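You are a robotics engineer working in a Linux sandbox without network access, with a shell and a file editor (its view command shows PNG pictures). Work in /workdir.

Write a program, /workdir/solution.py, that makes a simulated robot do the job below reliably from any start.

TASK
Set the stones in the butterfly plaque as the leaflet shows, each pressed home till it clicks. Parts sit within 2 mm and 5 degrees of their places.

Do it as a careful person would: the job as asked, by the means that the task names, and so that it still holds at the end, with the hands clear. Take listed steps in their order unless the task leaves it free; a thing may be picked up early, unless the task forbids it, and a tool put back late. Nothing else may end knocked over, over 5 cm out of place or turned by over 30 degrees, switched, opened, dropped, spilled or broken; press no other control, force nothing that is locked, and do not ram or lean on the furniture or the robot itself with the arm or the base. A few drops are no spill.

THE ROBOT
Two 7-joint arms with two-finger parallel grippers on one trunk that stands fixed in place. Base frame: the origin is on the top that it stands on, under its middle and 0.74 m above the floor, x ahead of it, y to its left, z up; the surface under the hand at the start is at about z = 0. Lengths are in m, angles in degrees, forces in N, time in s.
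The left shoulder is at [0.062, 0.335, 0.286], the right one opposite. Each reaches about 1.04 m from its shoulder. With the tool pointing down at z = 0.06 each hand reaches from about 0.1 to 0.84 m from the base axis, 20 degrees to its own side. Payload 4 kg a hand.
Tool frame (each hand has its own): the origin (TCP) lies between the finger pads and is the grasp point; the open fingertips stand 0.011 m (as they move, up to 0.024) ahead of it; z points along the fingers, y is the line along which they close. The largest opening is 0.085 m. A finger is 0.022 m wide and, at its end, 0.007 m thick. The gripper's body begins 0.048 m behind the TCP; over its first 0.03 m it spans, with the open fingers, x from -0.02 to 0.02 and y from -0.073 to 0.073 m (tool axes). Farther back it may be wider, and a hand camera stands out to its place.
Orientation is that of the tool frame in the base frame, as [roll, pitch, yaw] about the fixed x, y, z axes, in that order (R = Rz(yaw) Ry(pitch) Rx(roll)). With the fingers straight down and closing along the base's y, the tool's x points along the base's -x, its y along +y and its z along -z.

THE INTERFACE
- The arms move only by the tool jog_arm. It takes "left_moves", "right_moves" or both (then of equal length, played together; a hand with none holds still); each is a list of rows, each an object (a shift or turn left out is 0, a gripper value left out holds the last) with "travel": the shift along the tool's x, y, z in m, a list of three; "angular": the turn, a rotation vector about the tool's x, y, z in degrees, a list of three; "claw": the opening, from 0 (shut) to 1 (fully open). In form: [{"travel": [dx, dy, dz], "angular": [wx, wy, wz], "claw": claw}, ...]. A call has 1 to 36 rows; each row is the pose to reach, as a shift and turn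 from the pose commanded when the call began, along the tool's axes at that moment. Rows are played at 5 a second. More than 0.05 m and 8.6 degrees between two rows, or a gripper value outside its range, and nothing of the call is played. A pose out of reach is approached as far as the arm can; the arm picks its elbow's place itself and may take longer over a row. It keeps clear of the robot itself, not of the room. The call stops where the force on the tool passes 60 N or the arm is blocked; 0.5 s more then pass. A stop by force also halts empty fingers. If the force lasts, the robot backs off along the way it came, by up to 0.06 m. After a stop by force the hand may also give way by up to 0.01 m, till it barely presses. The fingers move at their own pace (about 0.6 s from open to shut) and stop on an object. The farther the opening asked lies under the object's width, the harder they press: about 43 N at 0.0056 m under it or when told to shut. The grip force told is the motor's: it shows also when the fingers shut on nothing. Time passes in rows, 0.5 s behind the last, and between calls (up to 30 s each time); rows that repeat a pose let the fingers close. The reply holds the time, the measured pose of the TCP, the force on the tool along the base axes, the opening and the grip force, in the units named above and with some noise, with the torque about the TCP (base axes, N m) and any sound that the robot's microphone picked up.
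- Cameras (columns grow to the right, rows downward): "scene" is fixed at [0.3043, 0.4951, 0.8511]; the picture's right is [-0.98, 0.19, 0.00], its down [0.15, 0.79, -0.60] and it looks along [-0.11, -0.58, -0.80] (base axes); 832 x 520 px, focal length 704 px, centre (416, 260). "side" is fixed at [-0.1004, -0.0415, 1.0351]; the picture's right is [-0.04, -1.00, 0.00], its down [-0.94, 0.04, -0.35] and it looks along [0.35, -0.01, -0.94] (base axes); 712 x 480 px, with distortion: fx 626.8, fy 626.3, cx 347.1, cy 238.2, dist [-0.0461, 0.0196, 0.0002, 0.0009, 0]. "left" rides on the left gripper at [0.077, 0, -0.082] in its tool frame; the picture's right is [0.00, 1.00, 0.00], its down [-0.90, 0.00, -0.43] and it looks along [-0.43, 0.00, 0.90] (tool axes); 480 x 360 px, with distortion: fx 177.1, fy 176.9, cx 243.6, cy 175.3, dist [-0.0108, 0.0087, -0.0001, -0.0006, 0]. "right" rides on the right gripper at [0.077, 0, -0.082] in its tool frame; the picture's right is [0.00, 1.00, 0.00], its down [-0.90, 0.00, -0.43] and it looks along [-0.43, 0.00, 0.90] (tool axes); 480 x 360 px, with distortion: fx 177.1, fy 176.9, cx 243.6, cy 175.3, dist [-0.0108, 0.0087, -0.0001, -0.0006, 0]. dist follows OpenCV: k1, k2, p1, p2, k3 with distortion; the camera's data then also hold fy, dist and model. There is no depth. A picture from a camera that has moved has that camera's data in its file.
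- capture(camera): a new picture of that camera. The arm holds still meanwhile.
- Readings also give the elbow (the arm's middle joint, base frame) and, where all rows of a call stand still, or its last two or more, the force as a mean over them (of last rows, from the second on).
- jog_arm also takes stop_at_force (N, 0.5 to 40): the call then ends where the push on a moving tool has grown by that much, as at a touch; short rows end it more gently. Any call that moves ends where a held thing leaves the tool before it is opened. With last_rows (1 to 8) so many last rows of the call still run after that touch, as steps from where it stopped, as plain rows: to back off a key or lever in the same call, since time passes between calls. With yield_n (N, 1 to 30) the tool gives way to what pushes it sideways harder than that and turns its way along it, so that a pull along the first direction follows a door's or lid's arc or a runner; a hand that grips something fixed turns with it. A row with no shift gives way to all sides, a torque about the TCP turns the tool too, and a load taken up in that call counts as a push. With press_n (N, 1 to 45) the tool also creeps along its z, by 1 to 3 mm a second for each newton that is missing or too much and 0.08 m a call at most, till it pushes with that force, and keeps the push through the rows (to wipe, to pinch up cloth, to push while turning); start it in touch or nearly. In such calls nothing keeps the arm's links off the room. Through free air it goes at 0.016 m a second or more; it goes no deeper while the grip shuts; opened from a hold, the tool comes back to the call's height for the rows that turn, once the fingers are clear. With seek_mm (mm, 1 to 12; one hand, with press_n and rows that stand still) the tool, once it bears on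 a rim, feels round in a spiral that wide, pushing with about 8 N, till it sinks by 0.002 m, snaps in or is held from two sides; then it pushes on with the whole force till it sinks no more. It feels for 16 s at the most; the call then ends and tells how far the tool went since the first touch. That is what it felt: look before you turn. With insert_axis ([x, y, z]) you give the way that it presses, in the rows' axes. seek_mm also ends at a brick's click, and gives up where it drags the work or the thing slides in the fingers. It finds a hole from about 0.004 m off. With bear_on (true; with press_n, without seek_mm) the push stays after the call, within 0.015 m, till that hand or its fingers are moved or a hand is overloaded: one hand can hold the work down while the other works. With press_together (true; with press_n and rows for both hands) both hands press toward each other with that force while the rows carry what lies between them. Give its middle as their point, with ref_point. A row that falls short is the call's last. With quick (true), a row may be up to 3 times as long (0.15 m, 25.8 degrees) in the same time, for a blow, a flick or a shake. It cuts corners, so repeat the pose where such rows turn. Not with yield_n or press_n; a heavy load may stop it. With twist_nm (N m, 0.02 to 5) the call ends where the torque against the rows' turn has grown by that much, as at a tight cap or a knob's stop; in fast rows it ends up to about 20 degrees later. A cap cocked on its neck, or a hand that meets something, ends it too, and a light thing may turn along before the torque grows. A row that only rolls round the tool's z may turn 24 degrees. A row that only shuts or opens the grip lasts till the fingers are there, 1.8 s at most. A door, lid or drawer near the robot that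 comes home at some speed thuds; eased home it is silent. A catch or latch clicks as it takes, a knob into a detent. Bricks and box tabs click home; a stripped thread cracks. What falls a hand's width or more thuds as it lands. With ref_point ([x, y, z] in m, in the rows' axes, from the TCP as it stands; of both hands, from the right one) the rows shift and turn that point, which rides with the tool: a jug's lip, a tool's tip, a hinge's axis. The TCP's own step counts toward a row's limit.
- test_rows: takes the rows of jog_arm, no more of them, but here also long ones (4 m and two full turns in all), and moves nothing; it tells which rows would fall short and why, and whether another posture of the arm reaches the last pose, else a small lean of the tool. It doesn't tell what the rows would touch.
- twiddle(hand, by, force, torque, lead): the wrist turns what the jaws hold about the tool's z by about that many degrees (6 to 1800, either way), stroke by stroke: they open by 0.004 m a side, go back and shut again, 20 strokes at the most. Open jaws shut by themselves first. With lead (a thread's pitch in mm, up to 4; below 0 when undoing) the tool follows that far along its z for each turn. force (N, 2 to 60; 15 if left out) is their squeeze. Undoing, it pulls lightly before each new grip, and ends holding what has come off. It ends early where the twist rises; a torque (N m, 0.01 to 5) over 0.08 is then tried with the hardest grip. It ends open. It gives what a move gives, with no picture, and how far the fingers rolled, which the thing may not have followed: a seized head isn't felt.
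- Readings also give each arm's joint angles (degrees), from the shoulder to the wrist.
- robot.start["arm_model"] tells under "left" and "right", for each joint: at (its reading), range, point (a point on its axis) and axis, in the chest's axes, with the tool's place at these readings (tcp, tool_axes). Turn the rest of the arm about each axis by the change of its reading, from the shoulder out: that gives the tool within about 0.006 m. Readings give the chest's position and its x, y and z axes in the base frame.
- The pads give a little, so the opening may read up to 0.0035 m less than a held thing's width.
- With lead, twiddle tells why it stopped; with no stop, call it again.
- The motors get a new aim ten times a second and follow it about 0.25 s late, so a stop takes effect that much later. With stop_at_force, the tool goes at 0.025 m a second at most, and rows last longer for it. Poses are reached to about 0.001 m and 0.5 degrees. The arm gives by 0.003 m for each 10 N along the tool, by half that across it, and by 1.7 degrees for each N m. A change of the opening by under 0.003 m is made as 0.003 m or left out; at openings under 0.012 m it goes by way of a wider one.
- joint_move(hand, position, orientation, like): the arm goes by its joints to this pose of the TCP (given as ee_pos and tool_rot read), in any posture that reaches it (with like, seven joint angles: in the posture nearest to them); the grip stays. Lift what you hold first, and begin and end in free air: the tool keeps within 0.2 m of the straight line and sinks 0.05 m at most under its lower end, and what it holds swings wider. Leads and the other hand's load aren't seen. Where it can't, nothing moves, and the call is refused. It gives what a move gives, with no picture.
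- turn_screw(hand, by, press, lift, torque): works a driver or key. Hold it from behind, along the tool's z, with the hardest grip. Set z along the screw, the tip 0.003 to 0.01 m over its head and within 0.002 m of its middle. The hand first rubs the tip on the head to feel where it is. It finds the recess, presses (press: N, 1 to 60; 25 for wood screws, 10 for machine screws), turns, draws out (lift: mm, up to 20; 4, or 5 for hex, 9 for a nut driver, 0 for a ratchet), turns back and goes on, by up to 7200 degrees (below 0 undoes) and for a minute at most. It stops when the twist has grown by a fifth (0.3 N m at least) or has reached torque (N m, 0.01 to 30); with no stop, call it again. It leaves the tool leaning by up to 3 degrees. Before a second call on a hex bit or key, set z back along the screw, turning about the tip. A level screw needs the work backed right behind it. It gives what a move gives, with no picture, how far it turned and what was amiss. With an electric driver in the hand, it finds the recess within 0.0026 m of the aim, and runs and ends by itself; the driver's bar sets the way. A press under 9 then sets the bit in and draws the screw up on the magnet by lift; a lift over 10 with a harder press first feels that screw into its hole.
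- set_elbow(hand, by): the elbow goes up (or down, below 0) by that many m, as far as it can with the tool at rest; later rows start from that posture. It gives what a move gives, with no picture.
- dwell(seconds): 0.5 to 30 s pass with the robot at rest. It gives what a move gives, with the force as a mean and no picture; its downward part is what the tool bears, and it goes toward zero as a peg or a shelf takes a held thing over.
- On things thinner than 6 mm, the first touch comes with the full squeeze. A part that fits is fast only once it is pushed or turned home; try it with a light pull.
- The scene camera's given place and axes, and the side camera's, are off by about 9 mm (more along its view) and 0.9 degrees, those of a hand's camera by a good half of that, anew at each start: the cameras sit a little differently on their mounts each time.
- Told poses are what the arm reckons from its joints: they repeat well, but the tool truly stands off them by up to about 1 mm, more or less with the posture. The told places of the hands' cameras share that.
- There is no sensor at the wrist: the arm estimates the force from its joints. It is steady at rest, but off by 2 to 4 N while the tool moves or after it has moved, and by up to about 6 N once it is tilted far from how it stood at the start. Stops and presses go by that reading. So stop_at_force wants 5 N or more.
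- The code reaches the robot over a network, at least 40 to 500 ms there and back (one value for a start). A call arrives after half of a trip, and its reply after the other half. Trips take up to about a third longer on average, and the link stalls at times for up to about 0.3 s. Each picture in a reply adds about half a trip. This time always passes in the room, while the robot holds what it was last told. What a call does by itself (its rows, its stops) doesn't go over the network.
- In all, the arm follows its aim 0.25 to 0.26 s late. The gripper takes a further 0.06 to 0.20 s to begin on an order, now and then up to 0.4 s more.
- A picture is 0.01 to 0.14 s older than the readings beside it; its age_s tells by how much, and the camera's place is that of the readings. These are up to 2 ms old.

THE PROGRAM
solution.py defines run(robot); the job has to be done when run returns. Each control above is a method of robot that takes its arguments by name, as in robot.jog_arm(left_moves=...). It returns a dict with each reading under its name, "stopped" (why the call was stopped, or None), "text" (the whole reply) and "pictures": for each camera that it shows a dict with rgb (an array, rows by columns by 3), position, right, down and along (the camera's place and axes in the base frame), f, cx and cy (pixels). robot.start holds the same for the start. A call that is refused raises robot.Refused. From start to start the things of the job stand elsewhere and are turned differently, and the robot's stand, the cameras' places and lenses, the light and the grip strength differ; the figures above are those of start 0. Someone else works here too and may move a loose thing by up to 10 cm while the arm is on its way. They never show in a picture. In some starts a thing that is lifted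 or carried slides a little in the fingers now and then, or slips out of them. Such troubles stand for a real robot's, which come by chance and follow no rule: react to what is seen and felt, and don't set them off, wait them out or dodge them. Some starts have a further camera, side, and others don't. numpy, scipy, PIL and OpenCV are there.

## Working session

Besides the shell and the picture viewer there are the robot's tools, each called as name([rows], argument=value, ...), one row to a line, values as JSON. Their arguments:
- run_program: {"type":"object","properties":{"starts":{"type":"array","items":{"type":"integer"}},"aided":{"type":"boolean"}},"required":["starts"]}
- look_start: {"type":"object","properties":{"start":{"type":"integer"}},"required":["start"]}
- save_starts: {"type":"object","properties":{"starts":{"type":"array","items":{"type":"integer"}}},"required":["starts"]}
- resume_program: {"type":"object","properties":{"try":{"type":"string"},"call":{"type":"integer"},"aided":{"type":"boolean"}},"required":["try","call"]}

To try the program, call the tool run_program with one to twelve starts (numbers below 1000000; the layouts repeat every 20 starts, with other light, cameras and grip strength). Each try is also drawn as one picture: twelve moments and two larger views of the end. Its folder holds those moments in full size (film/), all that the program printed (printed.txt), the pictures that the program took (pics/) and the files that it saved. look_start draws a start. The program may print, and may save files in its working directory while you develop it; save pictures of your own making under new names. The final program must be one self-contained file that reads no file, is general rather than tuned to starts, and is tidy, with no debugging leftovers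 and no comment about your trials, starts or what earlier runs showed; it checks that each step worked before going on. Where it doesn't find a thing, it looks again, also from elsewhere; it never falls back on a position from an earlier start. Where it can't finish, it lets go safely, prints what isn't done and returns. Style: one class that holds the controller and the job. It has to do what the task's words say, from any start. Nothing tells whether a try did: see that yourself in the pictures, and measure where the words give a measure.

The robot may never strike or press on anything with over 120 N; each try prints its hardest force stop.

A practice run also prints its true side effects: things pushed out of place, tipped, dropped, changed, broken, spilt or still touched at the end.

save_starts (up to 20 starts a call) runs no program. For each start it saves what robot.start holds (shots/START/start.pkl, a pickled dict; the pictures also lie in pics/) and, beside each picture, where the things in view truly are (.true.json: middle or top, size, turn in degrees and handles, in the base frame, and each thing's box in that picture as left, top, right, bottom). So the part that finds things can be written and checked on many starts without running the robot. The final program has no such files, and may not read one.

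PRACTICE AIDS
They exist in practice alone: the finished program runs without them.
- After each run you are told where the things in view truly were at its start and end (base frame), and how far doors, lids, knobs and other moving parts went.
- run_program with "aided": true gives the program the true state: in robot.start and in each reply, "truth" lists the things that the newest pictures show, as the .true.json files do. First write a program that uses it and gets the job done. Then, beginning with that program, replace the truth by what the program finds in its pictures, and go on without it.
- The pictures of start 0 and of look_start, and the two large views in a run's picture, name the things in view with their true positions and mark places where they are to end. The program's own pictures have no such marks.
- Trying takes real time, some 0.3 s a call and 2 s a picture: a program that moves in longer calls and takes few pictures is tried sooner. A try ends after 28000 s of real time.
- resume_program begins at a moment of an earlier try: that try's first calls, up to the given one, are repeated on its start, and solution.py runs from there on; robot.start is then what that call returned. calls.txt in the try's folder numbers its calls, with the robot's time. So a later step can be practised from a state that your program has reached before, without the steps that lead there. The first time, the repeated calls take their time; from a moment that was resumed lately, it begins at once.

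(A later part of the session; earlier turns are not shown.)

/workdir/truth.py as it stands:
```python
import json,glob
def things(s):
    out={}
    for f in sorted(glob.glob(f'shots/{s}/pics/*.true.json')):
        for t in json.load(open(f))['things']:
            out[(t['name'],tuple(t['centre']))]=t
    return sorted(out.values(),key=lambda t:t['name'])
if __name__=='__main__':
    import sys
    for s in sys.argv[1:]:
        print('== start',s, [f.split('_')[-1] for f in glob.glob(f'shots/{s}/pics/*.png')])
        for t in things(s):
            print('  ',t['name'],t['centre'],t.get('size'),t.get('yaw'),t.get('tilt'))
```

```bash
cd /workdir; python3 truth.py 10 11 12 13 14 15 16 17 18 19
```

```text
== start 10 ['scene.png', 'left.png', 'right.png', 'side.png']
   black round stone [0.242, 0.194, 0.008] [0.016, 0.016, 0.016] -179.0 90
   butterfly plaque [0.331, -0.07, 0.027] [0.191, 0.14, 0.006] -90.0 0
   butterfly plaque leaflet [0.595, -0.04, 0.133] [0.42, 0.193, 0.265] -96.0 0
   orange oval stone [0.267, 0.095, 0.018] [0.018, 0.026, 0.016] -87.0 0
   orange oval stone [0.377, -0.359, 0.008] [0.018, 0.026, 0.016] 69.0 180
   pink round stone [0.378, 0.099, 0.018] [0.016, 0.016, 0.016] 87.0 0
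   pink round stone [0.211, -0.23, 0.008] [0.016, 0.016, 0.016] -78.0 134
   purple square stone [0.359, 0.181, 0.018] [0.018, 0.018, 0.016] -169.0 0
   purple square stone [0.246, -0.262, 0.018] [0.018, 0.018, 0.016] -143.0 0
   setting block [0.33, -0.07, 0.015] [0.23, 0.19, 0.029] -90.0 0
   stone board [0.314, 0.124, 0.005] [0.115, 0.16, 0.01] -87.0 0
   stone board [0.325, -0.271, 0.005] [0.115, 0.16, 0.01] -87.0 0
   teal round stone [0.338, 0.097, 0.018] [0.026, 0.026, 0.016] 144.0 0
   teal round stone [0.329, -0.226, 0.018] [0.026, 0.026, 0.016] -128.0 0
   white round stone [0.242, 0.133, 0.018] [0.016, 0.016, 0.016] 105.0 0
   white round stone [0.45, -0.244, 0.008] [0.016, 0.016, 0.016] 87.0 90
== start 11 ['scene.png', 'left.png', 'right.png', 'side.png']
   black round stone [0.233, 0.297, 0.018] [0.016, 0.016, 0.016] 89.0 0
   butterfly plaque [0.281, 0.03, 0.027] [0.191, 0.14, 0.006] -90.0 0
   butterfly plaque leaflet [0.543, 0.046, 0.133] [0.42, 0.193, 0.265] -85.0 0
   orange oval stone [0.219, 0.214, 0.018] [0.018, 0.026, 0.016] 23.0 0
   orange oval stone [0.347, -0.217, 0.018] [0.018, 0.026, 0.016] -37.0 0
   pink round stone [0.326, 0.209, 0.018] [0.016, 0.016, 0.016] -63.0 0
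   pink round stone [0.335, -0.137, 0.018] [0.016, 0.016, 0.016] -77.0 0
   purple square stone [0.343, 0.249, 0.018] [0.018, 0.018, 0.016] 30.0 0
   purple square stone [0.237, -0.241, 0.011] [0.018, 0.018, 0.016] 17.0 36
   setting block [0.28, 0.03, 0.015] [0.23, 0.19, 0.029] -90.0 0
   stone board [0.275, -0.169, 0.005] [0.115, 0.16, 0.01] -89.0 0
   stone board [0.281, 0.246, 0.005] [0.115, 0.16, 0.01] -85.0 0
   teal round stone [0.279, 0.272, 0.018] [0.026, 0.026, 0.016] -85.0 0
   teal round stone [0.286, -0.131, 0.018] [0.026, 0.026, 0.016] -177.0 0
   white round stone [0.284, 0.22, 0.018] [0.016, 0.016, 0.016] -85.0 0
   white round stone [0.229, -0.17, 0.018] [0.016, 0.016, 0.016] 23.0 0
== start 12 ['scene.png', 'left.png', 'right.png', 'side.png']
   black round stone [0.305, 0.206, 0.018] [0.016, 0.016, 0.016] 167.0 0
   butterfly plaque [0.281, 0.03, 0.027] [0.191, 0.14, 0.006] -90.0 0
   butterfly plaque leaflet [0.562, -0.006, 0.133] [0.42, 0.193, 0.265] -89.0 0
   orange oval stone [0.207, 0.192, 0.018] [0.018, 0.026, 0.016] -44.0 0
   orange oval stone [0.187, -0.255, 0.009] [0.018, 0.026, 0.016] -82.0 90
   pink round stone [0.341, 0.191, 0.018] [0.016, 0.016, 0.016] -112.0 0
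   pink round stone [0.35, -0.152, 0.018] [0.016, 0.016, 0.016] -4.0 0
   purple square stone [0.325, 0.306, 0.008] [0.018, 0.018, 0.016] -95.0 0
   purple square stone [0.321, -0.234, 0.018] [0.018, 0.018, 0.016] -139.0 0
   setting block [0.28, 0.03, 0.015] [0.23, 0.19, 0.029] -90.0 0
   stone board [0.27, 0.235, 0.005] [0.115, 0.16, 0.01] -90.0 0
   stone board [0.28, -0.195, 0.005] [0.115, 0.16, 0.01] -89.0 0
   teal round stone [0.193, 0.261, 0.018] [0.026, 0.026, 0.016] 115.0 0
   teal round stone [0.248, -0.163, 0.018] [0.026, 0.026, 0.016] -175.0 0
   white round stone [0.394, 0.245, 0.008] [0.016, 0.016, 0.016] 66.0 90
   white round stone [0.152, -0.173, 0.008] [0.016, 0.016, 0.016] -90.0 90
== start 13 ['scene.png', 'left.png', 'right.png', 'side.png']
   black round stone [0.291, 0.241, 0.008] [0.016, 0.016, 0.016] 170.0 90
   butterfly plaque [0.331, -0.07, 0.027] [0.191, 0.14, 0.006] -90.0 0
   butterfly plaque leaflet [0.595, -0.122, 0.133] [0.42, 0.193, 0.265] -91.0 0
   orange oval stone [0.249, 0.128, 0.018] [0.018, 0.026, 0.016] 162.0 0
   orange oval stone [0.265, -0.269, 0.018] [0.018, 0.026, 0.016] 126.0 0
   pink round stone [0.322, 0.129, 0.018] [0.016, 0.016, 0.016] 113.0 0
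   pink round stone [0.293, -0.346, 0.008] [0.016, 0.016, 0.016] -17.0 90
   purple square stone [0.371, 0.126, 0.018] [0.018, 0.018, 0.016] -90.0 0
   purple square stone [0.371, -0.202, 0.009] [0.018, 0.018, 0.016] 149.0 90
   setting block [0.33, -0.07, 0.015] [0.23, 0.19, 0.029] -90.0 0
   stone board [0.32, 0.135, 0.005] [0.115, 0.16, 0.01] -90.0 0
   stone board [0.32, -0.275, 0.005] [0.115, 0.16, 0.01] -90.0 0
   teal round stone [0.409, 0.137, 0.013] [0.026, 0.026, 0.016] 87.0 36
   teal round stone [0.364, -0.293, 0.018] [0.026, 0.026, 0.016] -65.0 0
   white round stone [0.334, 0.066, 0.008] [0.016, 0.016, 0.016] -2.0 90
   white round stone [0.411, -0.225, 0.008] [0.016, 0.016, 0.016] -39.0 0
== start 14 ['scene.png', 'left.png', 'right.png', 'side.png']
   black round stone [0.402, 0.158, 0.008] [0.016, 0.016, 0.016] 113.0 0
   butterfly plaque [0.331, -0.02, 0.027] [0.191, 0.14, 0.006] -90.0 0
   butterfly plaque leaflet [0.574, 0.01, 0.133] [0.42, 0.193, 0.265] -98.0 0
   orange oval stone [0.246, 0.143, 0.018] [0.018, 0.026, 0.016] 100.0 0
   orange oval stone [0.3, -0.27, 0.018] [0.018, 0.026, 0.016] -126.0 0
   pink round stone [0.36, 0.181, 0.018] [0.016, 0.016, 0.016] -13.0 0
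   pink round stone [0.355, -0.147, 0.008] [0.016, 0.016, 0.016] 2.0 90
   purple square stone [0.396, 0.209, 0.013] [0.018, 0.018, 0.016] 45.0 43
   purple square stone [0.259, -0.231, 0.018] [0.018, 0.018, 0.016] -76.0 0
   setting block [0.33, -0.02, 0.015] [0.23, 0.19, 0.029] -90.0 0
   stone board [0.32, -0.225, 0.005] [0.115, 0.16, 0.01] -90.0 0
   stone board [0.311, 0.179, 0.005] [0.115, 0.16, 0.01] -83.0 0
   teal round stone [0.308, 0.205, 0.018] [0.026, 0.026, 0.016] -83.0 0
   teal round stone [0.384, -0.249, 0.018] [0.026, 0.026, 0.016] 126.0 0
   white round stone [0.401, 0.124, 0.008] [0.016, 0.016, 0.016] -110.0 0
   white round stone [0.245, -0.329, 0.008] [0.016, 0.016, 0.016] -9.0 90
== start 15 ['scene.png', 'left.png', 'right.png', 'side.png']
   black round stone [0.281, 0.219, 0.008] [0.016, 0.016, 0.016] 71.0 0
   butterfly plaque [0.281, 0.08, 0.027] [0.191, 0.14, 0.006] -90.0 0
   butterfly plaque leaflet [0.537, 0.051, 0.133] [0.42, 0.193, 0.265] -94.0 0
   orange oval stone [0.261, 0.342, 0.018] [0.018, 0.026, 0.016] 92.0 0
   orange oval stone [0.337, -0.122, 0.018] [0.018, 0.026, 0.016] -38.0 0
   pink round stone [0.314, 0.218, 0.008] [0.016, 0.016, 0.016] 13.0 0
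   pink round stone [0.294, -0.231, 0.008] [0.016, 0.016, 0.016] -171.0 90
   purple square stone [0.197, 0.316, 0.018] [0.018, 0.018, 0.016] -130.0 0
   purple square stone [0.209, -0.056, 0.013] [0.018, 0.018, 0.016] -51.0 35
   setting block [0.28, 0.08, 0.015] [0.23, 0.19, 0.029] -90.0 0
   stone board [0.27, -0.125, 0.005] [0.115, 0.16, 0.01] -90.0 0
   stone board [0.27, 0.285, 0.005] [0.115, 0.16, 0.01] -90.0 0
   teal round stone [0.359, 0.301, 0.013] [0.026, 0.026, 0.016] -82.0 36
   teal round stone [0.255, -0.098, 0.018] [0.026, 0.026, 0.016] 140.0 0
   white round stone [0.202, 0.214, 0.008] [0.016, 0.016, 0.016] 178.0 90
   white round stone [0.391, -0.176, 0.008] [0.016, 0.016, 0.016] 91.0 90
== start 16 ['scene.png', 'left.png', 'right.png', 'side.png']
   black round stone [0.212, 0.177, 0.018] [0.016, 0.016, 0.016] 156.0 0
   butterfly plaque [0.231, -0.02, 0.027] [0.191, 0.14, 0.006] -90.0 0
   butterfly plaque leaflet [0.476, 0.034, 0.133] [0.42, 0.193, 0.265] -101.0 0
   orange oval stone [0.158, 0.14, 0.018] [0.018, 0.026, 0.016] 139.0 0
   orange oval stone [0.149, -0.172, 0.018] [0.018, 0.026, 0.016] 32.0 0
   pink round stone [0.119, 0.246, 0.008] [0.016, 0.016, 0.016] -11.0 180
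   pink round stone [0.333, -0.171, 0.008] [0.016, 0.016, 0.016] 94.0 90
   purple square stone [0.248, 0.134, 0.018] [0.018, 0.018, 0.016] 86.0 0
   purple square stone [0.282, -0.217, 0.018] [0.018, 0.018, 0.016] 26.0 0
   setting block [0.23, -0.02, 0.015] [0.23, 0.19, 0.029] -90.0 0
   stone board [0.226, 0.186, 0.005] [0.115, 0.16, 0.01] -91.0 0
   stone board [0.218, -0.221, 0.005] [0.115, 0.16, 0.01] -87.0 0
   teal round stone [0.226, 0.212, 0.018] [0.026, 0.026, 0.016] -91.0 0
   teal round stone [0.225, -0.22, 0.018] [0.026, 0.026, 0.016] -106.0 0
   white round stone [0.319, 0.262, 0.008] [0.016, 0.016, 0.016] 141.0 90
   white round stone [0.167, -0.272, 0.018] [0.016, 0.016, 0.016] 96.0 0
== start 17 ['scene.png', 'left.png', 'right.png', 'side.png']
   black round stone [0.398, 0.247, 0.018] [0.016, 0.016, 0.016] -177.0 0
   butterfly plaque [0.331, 0.08, 0.027] [0.191, 0.14, 0.006] -90.0 0
   butterfly plaque leaflet [0.608, 0.111, 0.133] [0.42, 0.193, 0.265] -92.0 0
   orange oval stone [0.227, 0.246, 0.012] [0.018, 0.026, 0.016] 46.0 39
   orange oval stone [0.256, -0.085, 0.018] [0.018, 0.026, 0.016] 78.0 0
   pink round stone [0.272, 0.311, 0.018] [0.016, 0.016, 0.016] -90.0 0
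   pink round stone [0.411, -0.073, 0.008] [0.016, 0.016, 0.016] -115.0 0
   purple square stone [0.276, 0.342, 0.018] [0.018, 0.018, 0.016] 4.0 0
   purple square stone [0.262, -0.16, 0.018] [0.018, 0.018, 0.016] 113.0 0
   setting block [0.33, 0.08, 0.015] [0.23, 0.19, 0.029] -90.0 0
   stone board [0.32, 0.285, 0.005] [0.115, 0.16, 0.01] -90.0 0
   stone board [0.32, -0.125, 0.005] [0.115, 0.16, 0.01] -90.0 0
   teal round stone [0.35, 0.317, 0.018] [0.026, 0.026, 0.016] -175.0 0
   teal round stone [0.32, -0.099, 0.018] [0.026, 0.026, 0.016] -90.0 0
   white round stone [0.334, 0.205, 0.008] [0.016, 0.016, 0.016] 146.0 180
   white round stone [0.399, -0.145, 0.018] [0.016, 0.016, 0.016] -137.0 0
== start 18 ['scene.png', 'left.png', 'right.png', 'side.png']
   black round stone [0.367, 0.073, 0.008] [0.016, 0.016, 0.016] 94.0 90
   butterfly plaque [0.281, -0.12, 0.027] [0.191, 0.14, 0.006] -90.0 0
   butterfly plaque leaflet [0.551, -0.199, 0.133] [0.42, 0.193, 0.265] -88.0 0
   headscarf [0.438, -0.618, 0.026] None None None
   orange oval stone [0.34, 0.017, 0.011] [0.018, 0.026, 0.016] 82.0 28
   orange oval stone [0.188, -0.285, 0.009] [0.018, 0.026, 0.016] 113.0 135
   pink round stone [0.352, 0.152, 0.008] [0.016, 0.016, 0.016] 41.0 0
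   pink round stone [0.173, -0.382, 0.008] [0.016, 0.016, 0.016] 114.0 90
   purple square stone [0.285, 0.105, 0.018] [0.018, 0.018, 0.016] -15.0 0
   purple square stone [0.255, -0.372, 0.018] [0.018, 0.018, 0.016] -89.0 0
   stone board [0.268, -0.358, 0.005] [0.115, 0.16, 0.01] -66.0 0
   stone board [0.27, 0.085, 0.005] [0.115, 0.16, 0.01] -90.0 0
   teal round stone [0.213, 0.151, 0.013] [0.026, 0.026, 0.016] -100.0 36
   teal round stone [0.306, -0.319, 0.018] [0.026, 0.026, 0.016] 27.0 0
   white round stone [0.25, 0.019, 0.008] [0.016, 0.016, 0.016] 35.0 0
   white round stone [0.251, -0.292, 0.008] [0.016, 0.016, 0.016] 122.0 0
== start 19 ['scene.png', 'left.png', 'right.png', 'side.png']
   black round stone [0.197, 0.136, 0.008] [0.016, 0.016, 0.016] 92.0 90
   butterfly plaque [0.331, -0.07, 0.027] [0.191, 0.14, 0.006] -90.0 0
   butterfly plaque leaflet [0.586, -0.019, 0.133] [0.42, 0.193, 0.265] -87.0 0
   orange oval stone [0.222, 0.083, 0.009] [0.018, 0.026, 0.016] -76.0 90
   orange oval stone [0.392, -0.199, 0.008] [0.018, 0.026, 0.016] 82.0 180
   pink round stone [0.269, 0.184, 0.018] [0.016, 0.016, 0.016] 71.0 0
   pink round stone [0.303, -0.238, 0.018] [0.016, 0.016, 0.016] 117.0 0
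   purple square stone [0.295, 0.058, 0.008] [0.018, 0.018, 0.016] 25.0 180
   purple square stone [0.386, -0.343, 0.013] [0.018, 0.018, 0.016] -32.0 34
   setting block [0.33, -0.07, 0.015] [0.23, 0.19, 0.029] -90.0 0
   stone board [0.32, -0.275, 0.005] [0.115, 0.16, 0.01] -90.0 0
   stone board [0.322, 0.136, 0.005] [0.115, 0.16, 0.01] -95.0 0
   teal round stone [0.413, 0.167, 0.014] [0.026, 0.026, 0.016] 116.0 40
   teal round stone [0.27, -0.31, 0.018] [0.026, 0.026, 0.016] -108.0 0
   white round stone [0.29, 0.115, 0.018] [0.016, 0.016, 0.016] -173.0 0
   white round stone [0.232, -0.269, 0.008] [0.016, 0.016, 0.016] 104.0 0
```

```bash
cd /workdir; python3 -c "
from PIL import Image
for k in range(2):
    W=Image.new('RGB',(832*2,520*3))
    for i in range(6):
        W.paste(Image.open(f'shots/{k*6+i+1}/pics/000_scene.png'),((i%2)*832,(i//2)*520))
    W.save(f'pics/m{k}.png')
"
```

```text
(no output)
```

View /workdir/pics/m0.png

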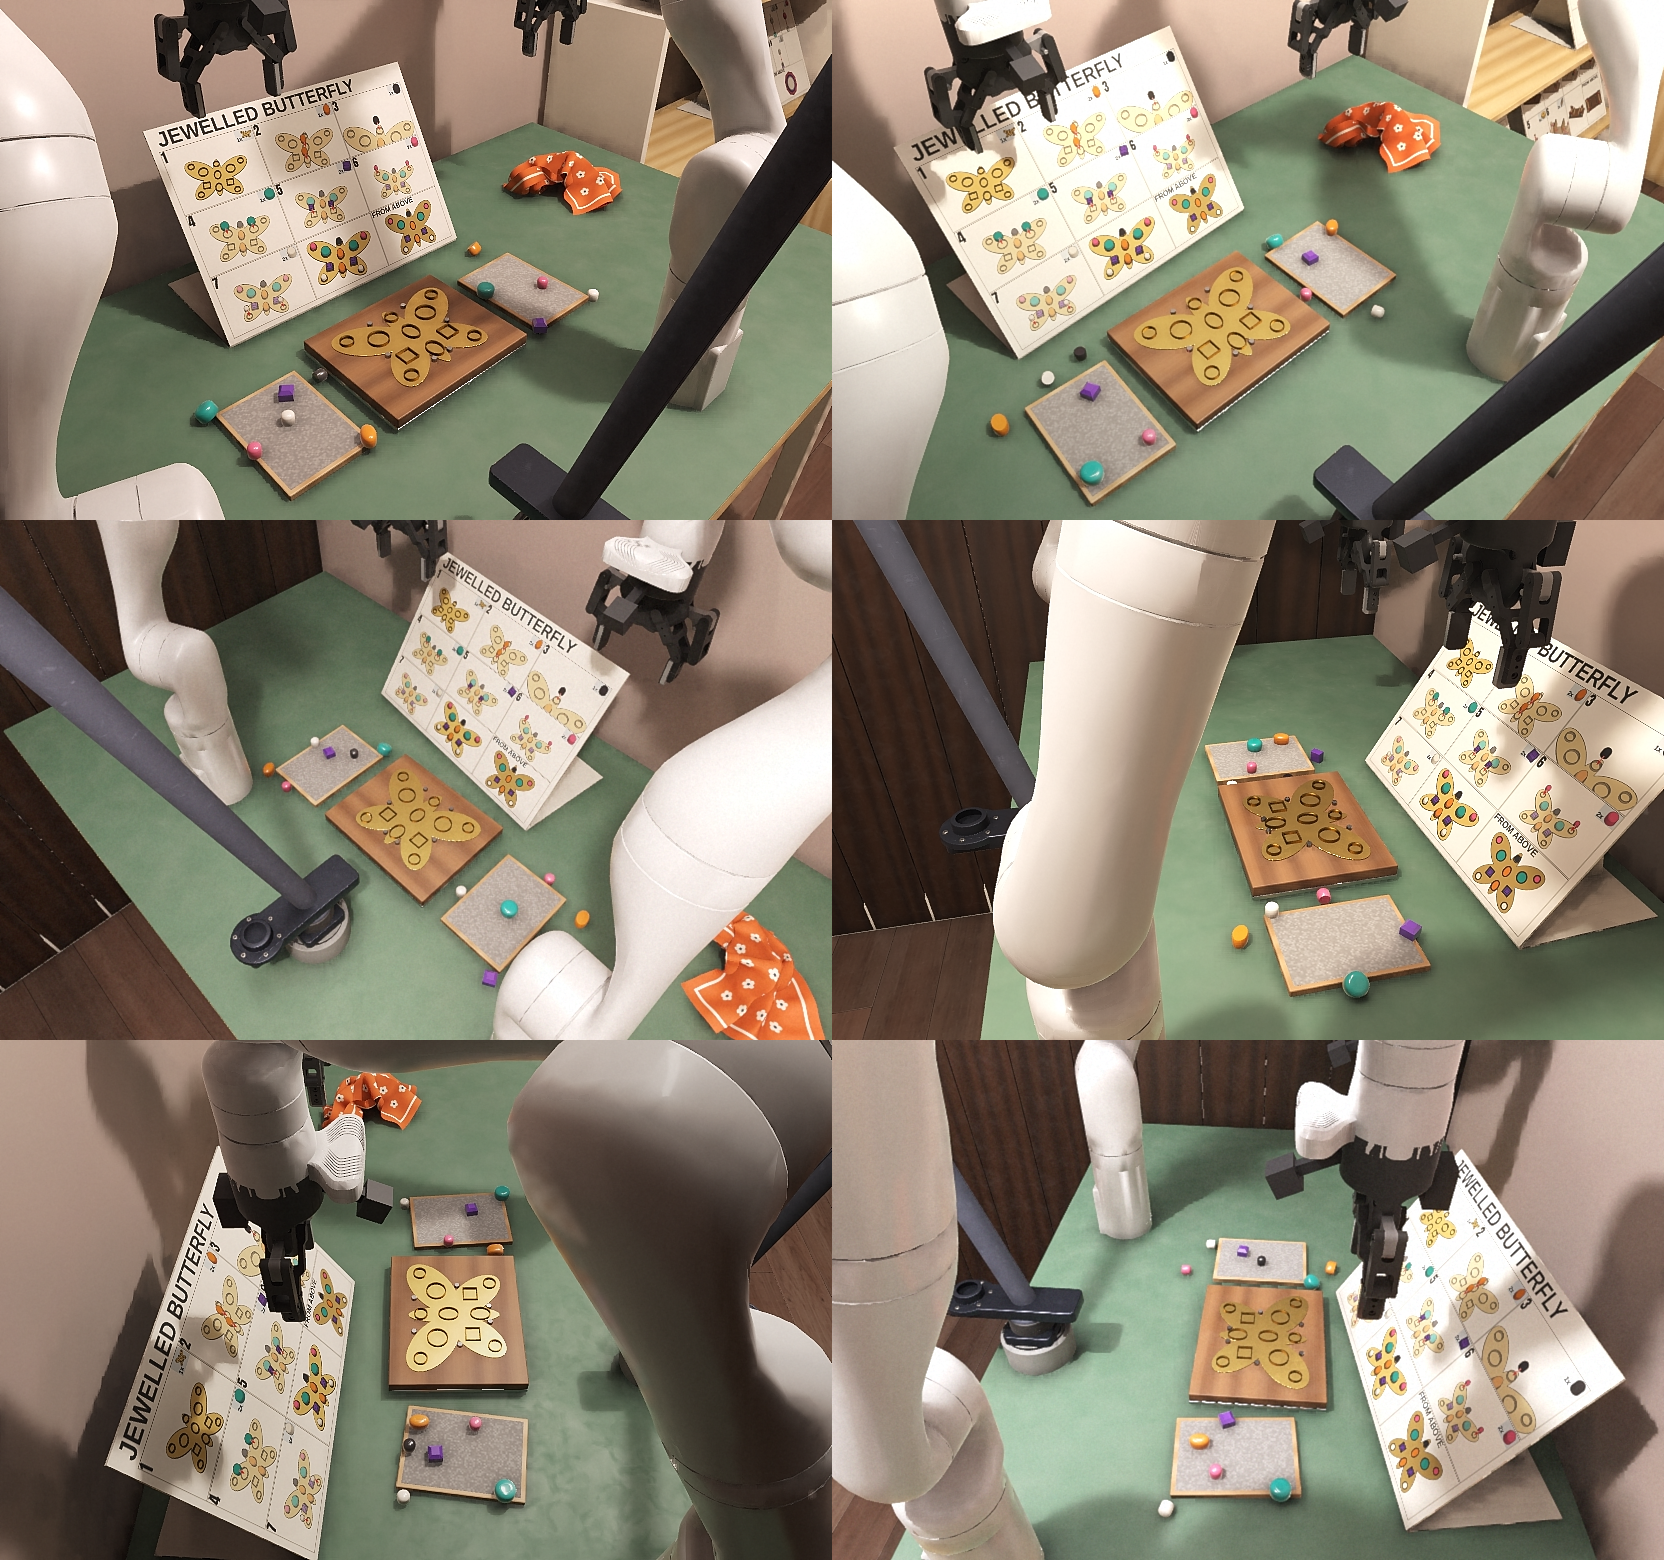

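look_start(start=11)

```text
clock: 0.0
left_ee_pos: [0.4551, 0.2968, 0.3183]
left_tool_rot: [180.0, 0.1, 180.0]
left_ft_force: [0.0, 0.0, 0.0]
left_moment: [0.0, 0.0, 0.0]
left_opening: 0.0853
left_gripper_force: 0.1
left_joint angles: [-42.4, 26.9, -71.9, 88.9, 25.7, 82.9, 149.1]
left_elbow: [0.19, 0.462, 0.664]
right_ee_pos: [0.4353, -0.1475, 0.328]
right_tool_rot: [-180.0, 0.0, -180.0]
right_ft_force: [0.0, 0.0, 0.0]
right_moment: [0.0, 0.0, 0.0]
right_opening: 0.0853
right_gripper_force: 0.0
right_joint angles: [-2.9, 19.2, -40.4, 84.2, 12.5, 81.1, 142.1]
right_elbow: [0.194, -0.3438, 0.6849]
chest position: [-0.0001, -0.0, 0.2859]
chest axes: [[1.0, 0.0004, 0.0], [-0.0004, 1.0, 0.0], [0.0, 0.0, 1.0]]
pictures: runs/002_start11/pics/000_scene.png, runs/002_start11/pics/000_right.png, runs/002_start11/pics/000_left.png, runs/002_start11/pics/000_side.png
```

View /workdir/runs/002_start11/pics/000_scene.png

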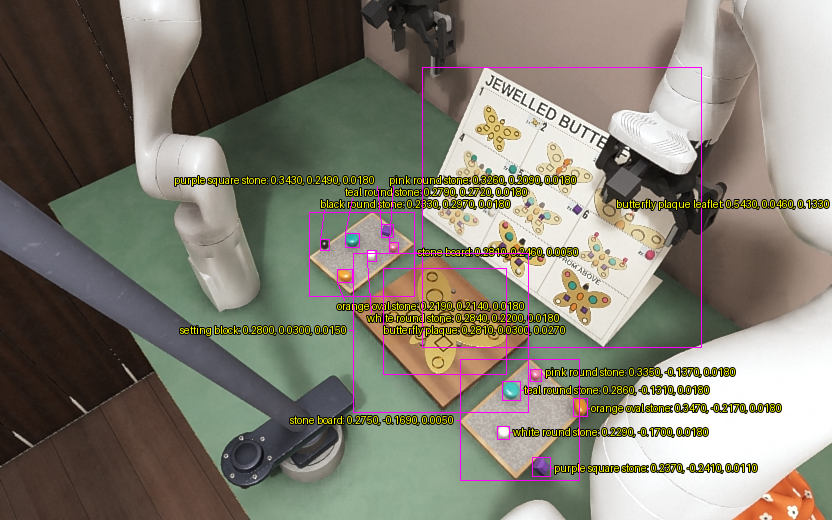

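```bash
cd /workdir; python3 -c "
from PIL import Image
im=Image.open('shots/1/pics/000_scene.png').crop((130,50,470,360)).resize((1360,1240),Image.LANCZOS); im.save('pics/a.png')
"
```

```text
(no output)
```

View /workdir/pics/a.png

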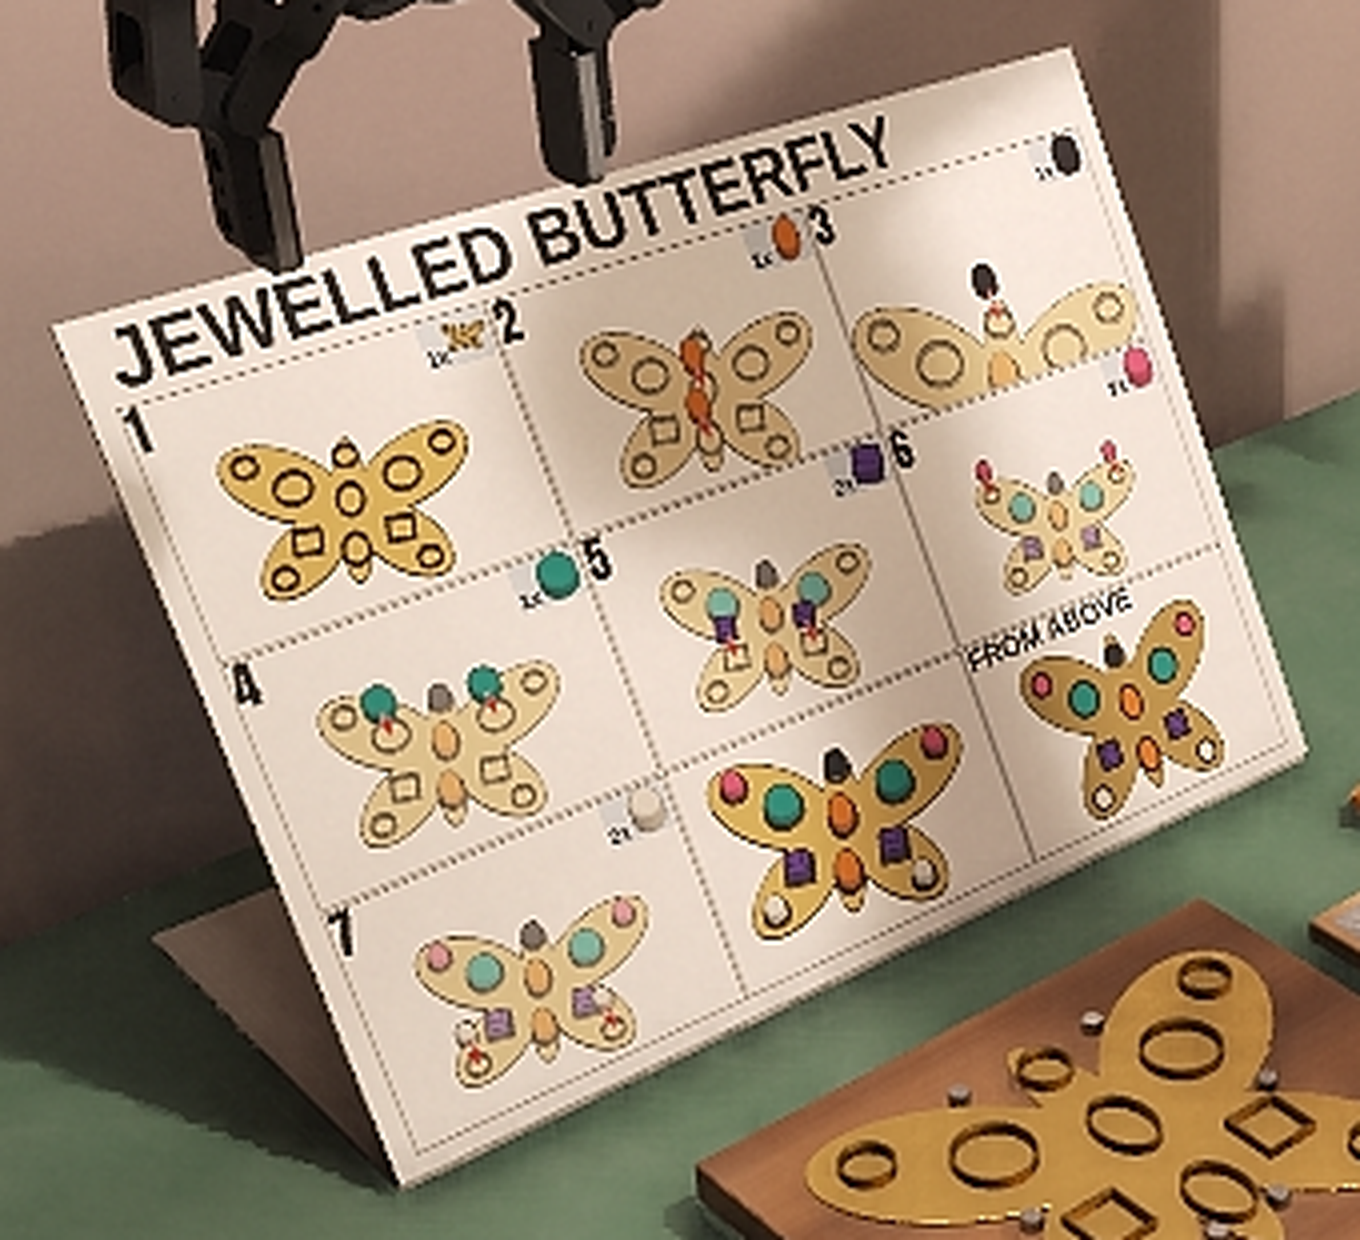

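```bash
cd /workdir; mkdir -p dev; cat > dev/base.py <<'E'
import numpy as np, time, pickle, cv2
from scipy.spatial.transform import Rotation as Rot
def rpy(a): return Rot.from_euler('xyz',a,degrees=True).as_matrix()
def down(yaw=0,pitch=0):
    return Rot.from_euler('z',yaw,degrees=True).as_matrix()@np.diag([-1.,1,-1])@Rot.from_euler('y',pitch,degrees=True).as_matrix()
class B:
    def __init__(s,robot):
        s.r=robot; s.last=robot.start; s.shots=[]
        s.cmd={h:(np.array(s.last[h+'_ee_pos']),rpy(s.last[h+'_tool_rot'])) for h in('left','right')}
    def pose(s,h): return np.array(s.last[h+'_ee_pos']),rpy(s.last[h+'_tool_rot'])
    def go(s,h,p,R,claw=None,step=0.04,hold=1,**kw):
        p0,R0=s.pose(h); p=np.array(p,float)
        d=R0.T@(p-p0); w=Rot.from_matrix(R0.T@R).as_rotvec(degrees=True)
        n=int(max(1,np.ceil(np.linalg.norm(d)/step),np.ceil(np.linalg.norm(w)/8)))
        rows=[dict(travel=list(d*min(1,(i+1)/n)),angular=list(w*min(1,(i+1)/n))) for i in range(n+hold)]
        if claw is not None:
            for r in rows: r['claw']=claw
        t=time.time()
        s.last=s.r.jog_arm(**{h+'_moves':rows},**kw)
        p1,R1=s.pose(h)
        print(h,'go',np.round(p,4),'err',np.round((p1-p)*1000,2),np.round(Rot.from_matrix(R1@R.T).as_rotvec(degrees=True),2),'stop',s.last['stopped'],'F',s.last[h+'_ft_force'],'open',s.last[h+'_opening'],s.last[h+'_gripper_force'],'clock',s.last['clock'],'pics',list(s.last.get('pictures',{})))
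        return s.last
    def shot(s,h,tag=''):
        r=s.r.capture(camera=h); s.last=r
        s.shots.append((tag,h,{k:v for k,v in r.items()}))
        return r
    def save(s): pickle.dump(s.shots,open('shots.pkl','wb'))
E
cat > dev/e1.py <<'E'
def run(robot):
    b=B(robot)
    r=b.go('left',[0.28,-0.07,0.2],down()); print(r['text']); print(r.keys())
    r=b.shot('left','high'); print(r['text']); print(r.keys())
    b.go('left',[0.27,-0.07,0.10],down()); b.shot('left','mid')
    b.go('left',[0.26,-0.07,0.06],down(),claw=0.3); b.shot('left','low')
    b.go('left',[0.26,-0.07,0.06],down(),claw=0.0,hold=4); b.shot('left','shut'); b.shot('scene'); b.shot('side')
    b.go('left',[0.26,-0.07,0.1],down(),claw=1)
    b.go('left',[0.30,0.11,0.1],down())
    b.go('left',[0.30,0.11,0.055],down()); b.shot('left','stones')
    b.go('left',[0.33,0.08,0.035],down()); b.shot('left','stones')
    b.go('left',[0.26,0.13,0.05],down()); b.shot('left','stones')
    b.go('left',[0.26,0.13,0.1],down())
    print(robot.test_rows(left_moves=[dict(travel=[0.1,0.2,0])]))
    print(robot.test_rows(left_moves=[dict(travel=[0.1,-0.48,0])]))
    print(robot.test_rows(right_moves=[dict(travel=[0.37,0.08,0.26])]))
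    b.save()
E
cat dev/base.py dev/e1.py > solution.py
```

```text
(no output)
```

run_program(starts=[0])

```text
start 0: the program crashed; ended at 2 s after 2 calls; force stops 0; side effects: none; picture: runs/003_start0/film.png
truly, at the start (base frame, m): black round stone middle [0.329, 0.08, 0.008], turned -124.0 degrees; orange oval stone middle [0.188, 0.202, 0.008], turned -78.0 degrees; orange oval stone middle [0.309, -0.256, 0.013], turned 107.0 degrees; teal round stone middle [0.252, 0.161, 0.018], turned 25.0 degrees; pink round stone middle [0.168, 0.082, 0.018], turned 179.0 degrees; purple square stone middle [0.238, 0.113, 0.018], turned -166.0 degrees; white round stone middle [0.114, 0.184, 0.008], turned -69.0 degrees; teal round stone middle [0.167, -0.294, 0.018], turned -57.0 degrees; pink round stone middle [0.241, -0.198, 0.008], turned 2.0 degrees; purple square stone middle [0.155, -0.349, 0.009], turned 150.0 degrees; white round stone middle [0.131, -0.219, 0.008], turned 174.0 degrees; butterfly plaque leaflet middle [0.494, 0.024, 0.133], turned -86.0 degrees; headscarf middle [0.388, -0.568, 0.026], its own corners [[0.467, -0.513, 0.005], [0.434, -0.589, 0.012], [0.344, -0.707, 0.003], [0.31, -0.52, 0.001]], 26% lying open; stone board middle [0.22, 0.135, 0.005], turned -90.0 degrees; butterfly plaque middle [0.231, -0.07, 0.027], turned -90.0 degrees; setting block middle [0.23, -0.07, 0.015], turned -90.0 degrees
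truly, at the end (base frame, m): black round stone middle [0.329, 0.08, 0.008], turned -124.0 degrees; orange oval stone middle [0.188, 0.202, 0.008], turned -78.0 degrees; orange oval stone middle [0.309, -0.256, 0.013], turned 107.0 degrees; teal round stone middle [0.252, 0.161, 0.018], turned 25.0 degrees; pink round stone middle [0.168, 0.082, 0.018], turned 179.0 degrees; purple square stone middle [0.238, 0.113, 0.018], turned -166.0 degrees; white round stone middle [0.114, 0.184, 0.008], turned -69.0 degrees; teal round stone middle [0.167, -0.294, 0.018], turned -57.0 degrees; pink round stone middle [0.241, -0.198, 0.008], turned 2.0 degrees; purple square stone middle [0.155, -0.349, 0.009], turned 150.0 degrees; white round stone middle [0.131, -0.219, 0.008], turned 174.0 degrees; butterfly plaque middle [0.231, -0.07, 0.027], turned -90.0 degrees; setting block middle [0.23, -0.07, 0.015], turned -90.0 degrees; butterfly plaque leaflet middle [0.494, 0.024, 0.133], turned -86.0 degrees; stone board middle [0.22, -0.275, 0.005], turned -90.0 degrees; stone board middle [0.22, 0.135, 0.005], turned -90.0 degrees
left go [ 0.28 -0.07  0.2 ] err [ 0.1 -0.3 -0.5] [-0.  0. -0.] stop None F [-2.0, -0.5, -0.6] open 0.0853 0.0 clock 2.0 pics []
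clock: 2.0
left_ee_pos: [0.2801, -0.0703, 0.1995]
left_tool_rot: [-180.0, 0.0, 180.0]
left_ft_force: [-2.0, -0.5, -0.6]
left_moment: [-0.03, -0.15, 0.17]
left_opening: 0.0853
left_gripper_force: 0.0
left_joint angles: [46.7, 27.7, -21.2, 93.1, 11.1, 61.2, 108.8]
left_elbow: [0.197, 0.1931, 0.6591]
right_ee_pos: [0.525, -0.4313, 0.2766]
right_tool_rot: [-179.9, 0.0, -179.9]
right_ft_force: [0.1, -0.5, -0.5]
right_moment: [0.07, 0.02, -0.01]
right_opening: 0.0853
right_gripper_force: 0.1
right_joint angles: [21.5, 31.2, 56.4, 82.5, -25.9, 80.0, -144.4]
right_elbow: [0.27, -0.2561, 0.6431]
left joints allow a turn about the tool's z of: [110.0, -350.0]
chest position: [0.0001, -0.0, 0.2858]
chest axes: [[1.0, 0.0, 0.0], [0.0, 1.0, 0.0], [0.0, 0.0, 1.0]]
dict_keys(['stopped', 'text', 'clock', 'left_ee_pos', 'left_tool_rot', 'left_ft_force', 'left_moment', 'left_opening', 'left_gripper_force', 'left_joint angles', 'left_elbow', 'right_ee_pos', 'right_tool_rot', 'right_ft_force', 'right_moment', 'right_opening', 'right_gripper_force', 'right_joint angles', 'right_elbow', "left joints allow a turn about the tool's z of", 'chest position', 'chest axes', 'pictures'])
taken
dict_keys(['stopped', 'text', 'taken', 'pictures'])
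Traceback (most recent call last):
  File "solution.py", line 32, in run
    b.go('left',[0.27,-0.07,0.10],down()); b.shot('left','mid')
    ~~~~^^^^^^^^^^^^^^^^^^^^^^^^^^^^^^^^^
  File "solution.py", line 12, in go
    p0,R0=s.pose(h); p=np.array(p,float)
          ~~~~~~^^^
  File "solution.py", line 10, in pose
    def pose(s,h): return np.array(s.last[h+'_ee_pos']),rpy(s.last[h+'_tool_rot'])
                                   ~~~~~~^^^^^^^^^^^^^
KeyError: 'left_ee_pos'
```

```bash
cd /workdir; python3 - <<'E'
s=open('dev/base.py').read()
s=s.replace("r=s.r.capture(camera=h); s.last=r\n        s.shots.append((tag,h,{k:v for k,v in r.items()}))","r=s.r.capture(camera=h)\n        s.shots.append((tag,h,r['pictures'][h],{k:v for k,v in s.last.items() if k!='pictures'}))")
open('dev/base.py','w').write(s)
E
cat dev/base.py dev/e1.py > solution.py
```

```text
(no output)
```

run_program(starts=[0], aided=true)

```text
start 0: the program ran to its end; ended at 16 s after 22 calls; force stops 0; side effects: none; picture: runs/004_start0/film.png
truly, at the start (base frame, m): black round stone middle [0.329, 0.08, 0.008], turned -124.0 degrees; orange oval stone middle [0.188, 0.202, 0.008], turned -78.0 degrees; orange oval stone middle [0.309, -0.256, 0.013], turned 107.0 degrees; teal round stone middle [0.252, 0.161, 0.018], turned 25.0 degrees; pink round stone middle [0.168, 0.082, 0.018], turned 179.0 degrees; purple square stone middle [0.238, 0.113, 0.018], turned -166.0 degrees; white round stone middle [0.114, 0.184, 0.008], turned -69.0 degrees; teal round stone middle [0.167, -0.294, 0.018], turned -57.0 degrees; pink round stone middle [0.241, -0.198, 0.008], turned 2.0 degrees; purple square stone middle [0.155, -0.349, 0.009], turned 150.0 degrees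; white round stone middle [0.131, -0.219, 0.008], turned 174.0 degrees; butterfly plaque leaflet middle [0.494, 0.024, 0.133], turned -86.0 degrees; headscarf middle [0.388, -0.568, 0.026], its own corners [[0.467, -0.513, 0.005], [0.434, -0.589, 0.012], [0.344, -0.707, 0.003], [0.31, -0.52, 0.001]], 26% lying open; stone board middle [0.22, 0.135, 0.005], turned -90.0 degrees; butterfly plaque middle [0.231, -0.07, 0.027], turned -90.0 degrees; setting block middle [0.23, -0.07, 0.015], turned -90.0 degrees
truly, at the end (base frame, m): black round stone middle [0.329, 0.08, 0.008], turned -124.0 degrees; orange oval stone middle [0.188, 0.202, 0.008], turned -78.0 degrees; orange oval stone middle [0.309, -0.256, 0.013], turned 107.0 degrees; teal round stone middle [0.252, 0.161, 0.018], turned 25.0 degrees; pink round stone middle [0.168, 0.082, 0.018], turned 179.0 degrees; purple square stone middle [0.238, 0.113, 0.018], turned -166.0 degrees; white round stone middle [0.114, 0.184, 0.008], turned -69.0 degrees; teal round stone middle [0.167, -0.294, 0.018], turned -57.0 degrees; pink round stone middle [0.241, -0.198, 0.008], turned 2.0 degrees; purple square stone middle [0.155, -0.349, 0.009], turned 150.0 degrees; white round stone middle [0.131, -0.219, 0.008], turned 174.0 degrees; stone board middle [0.22, 0.135, 0.005], turned -90.0 degrees; butterfly plaque middle [0.231, -0.07, 0.027], turned -90.0 degrees; setting block middle [0.23, -0.07, 0.015], turned -90.0 degrees; butterfly plaque leaflet middle [0.494, 0.024, 0.133], turned -86.0 degrees; headscarf middle [0.388, -0.568, 0.026], its own corners [[0.467, -0.513, 0.005], [0.434, -0.589, 0.012], [0.344, -0.707, 0.003], [0.31, -0.52, 0.001]], 26% lying open
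 'size': [0.016, 0.016, 0.016], 'yaw': -124.0, 'tilt': 180, 'foot_top_z': [0.0, 0.016]}, {'name': 'orange oval stone', 'centre': [0.188, 0.202, 0.008], 'size': [0.018, 0.026, 0.016], 'yaw': -78.0, 'tilt': 0, 'foot_top_z': [0.0, 0.016]}, {'name': 'orange oval stone', 'centre': [0.309, -0.256, 0.013], 'size': [0.018, 0.026, 0.016], 'yaw': 107.0, 'tilt': 37, 'foot_top_z': [-0.002, 0.029]}, {'name': 'teal round stone', 'centre': [0.252, 0.161, 0.018], 'size': [0.026, 0.026, 0.016], 'yaw': 25.0, 'tilt': 0, 'foot_top_z': [0.01, 0.026]}, {'name': 'pink round stone', 'centre': [0.168, 0.082, 0.018], 'size': [0.016, 0.016, 0.016], 'yaw': 179.0, 'tilt': 0, 'foot_top_z': [0.01, 0.026]}, {'name': 'purple square stone', 'centre': [0.238, 0.113, 0.018], 'size': [0.018, 0.018, 0.016], 'yaw': -166.0, 'tilt': 0, 'foot_top_z': [0.01, 0.026]}, {'name': 'white round stone', 'centre': [0.114, 0.184, 0.008], 'size': [0.016, 0.016, 0.016], 'yaw': -69.0, 'tilt': 135, 'foot_top_z': [-0.005, 0.022]}, {'name': 'teal round stone', 'centre': [0.167, -0.294, 0.018], 'size': [0.026, 0.026, 0.016], 'yaw': -57.0, 'tilt': 0, 'foot_top_z': [0.01, 0.026]}, {'name': 'pink round stone', 'centre': [0.241, -0.198, 0.008], 'size': [0.016, 0.016, 0.016], 'yaw': 2.0, 'tilt': 90, 'foot_top_z': [-0.003, 0.019]}, {'name': 'purple square stone', 'centre': [0.155, -0.349, 0.009], 'size': [0.018, 0.018, 0.016], 'yaw': 150.0, 'tilt': 90, 'foot_top_z': [0.0, 0.018]}, {'name': 'white round stone', 'centre': [0.131, -0.219, 0.008], 'size': [0.016, 0.016, 0.016], 'yaw': 174.0, 'tilt': 0, 'foot_top_z': [0.0, 0.016]}, {'name': 'stone board', 'centre': [0.22, 0.135, 0.005], 'size': [0.115, 0.16, 0.01], 'yaw': -90.0, 'tilt': 0, 'foot_top_z': [0.0, 0.01]}, {'name': 'butterfly plaque', 'centre': [0.231, -0.07, 0.027], 'size': [0.191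, 0.14, 0.006], 'yaw': -90.0, 'tilt': 0, 'foot_top_z': [0.024, 0.031]}, {'name': 'setting block', 'centre': [0.23, -0.07, 0.015], 'size': [0.23, 0.19, 0.029], 'yaw': -90.0, 'tilt': 0, 'foot_top_z': [0.0, 0.029]}, {'name': 'butterfly plaque leaflet', 'centre': [0.494, 0.024, 0.133], 'size': [0.42, 0.193, 0.265], 'yaw': -86.0, 'tilt': 0, 'foot_top_z': [0.0, 0.265]}, {'name': 'headscarf', 'centre': [0.388, -0.568, 0.026], 'corners': [[0.274, -0.585, 0.018], [0.344, -0.707, 0.003], [0.465, -0.576, 0.016], [0.448, -0.492, 0.013]], 'top_z': 0.076, 'own_corners': [[0.467, -0.513, 0.005], [0.434, -0.589, 0.012], [0.344, -0.707, 0.003], [0.31, -0.52, 0.001]], 'lies_open': 0.26}], 'pictures': {}}
```

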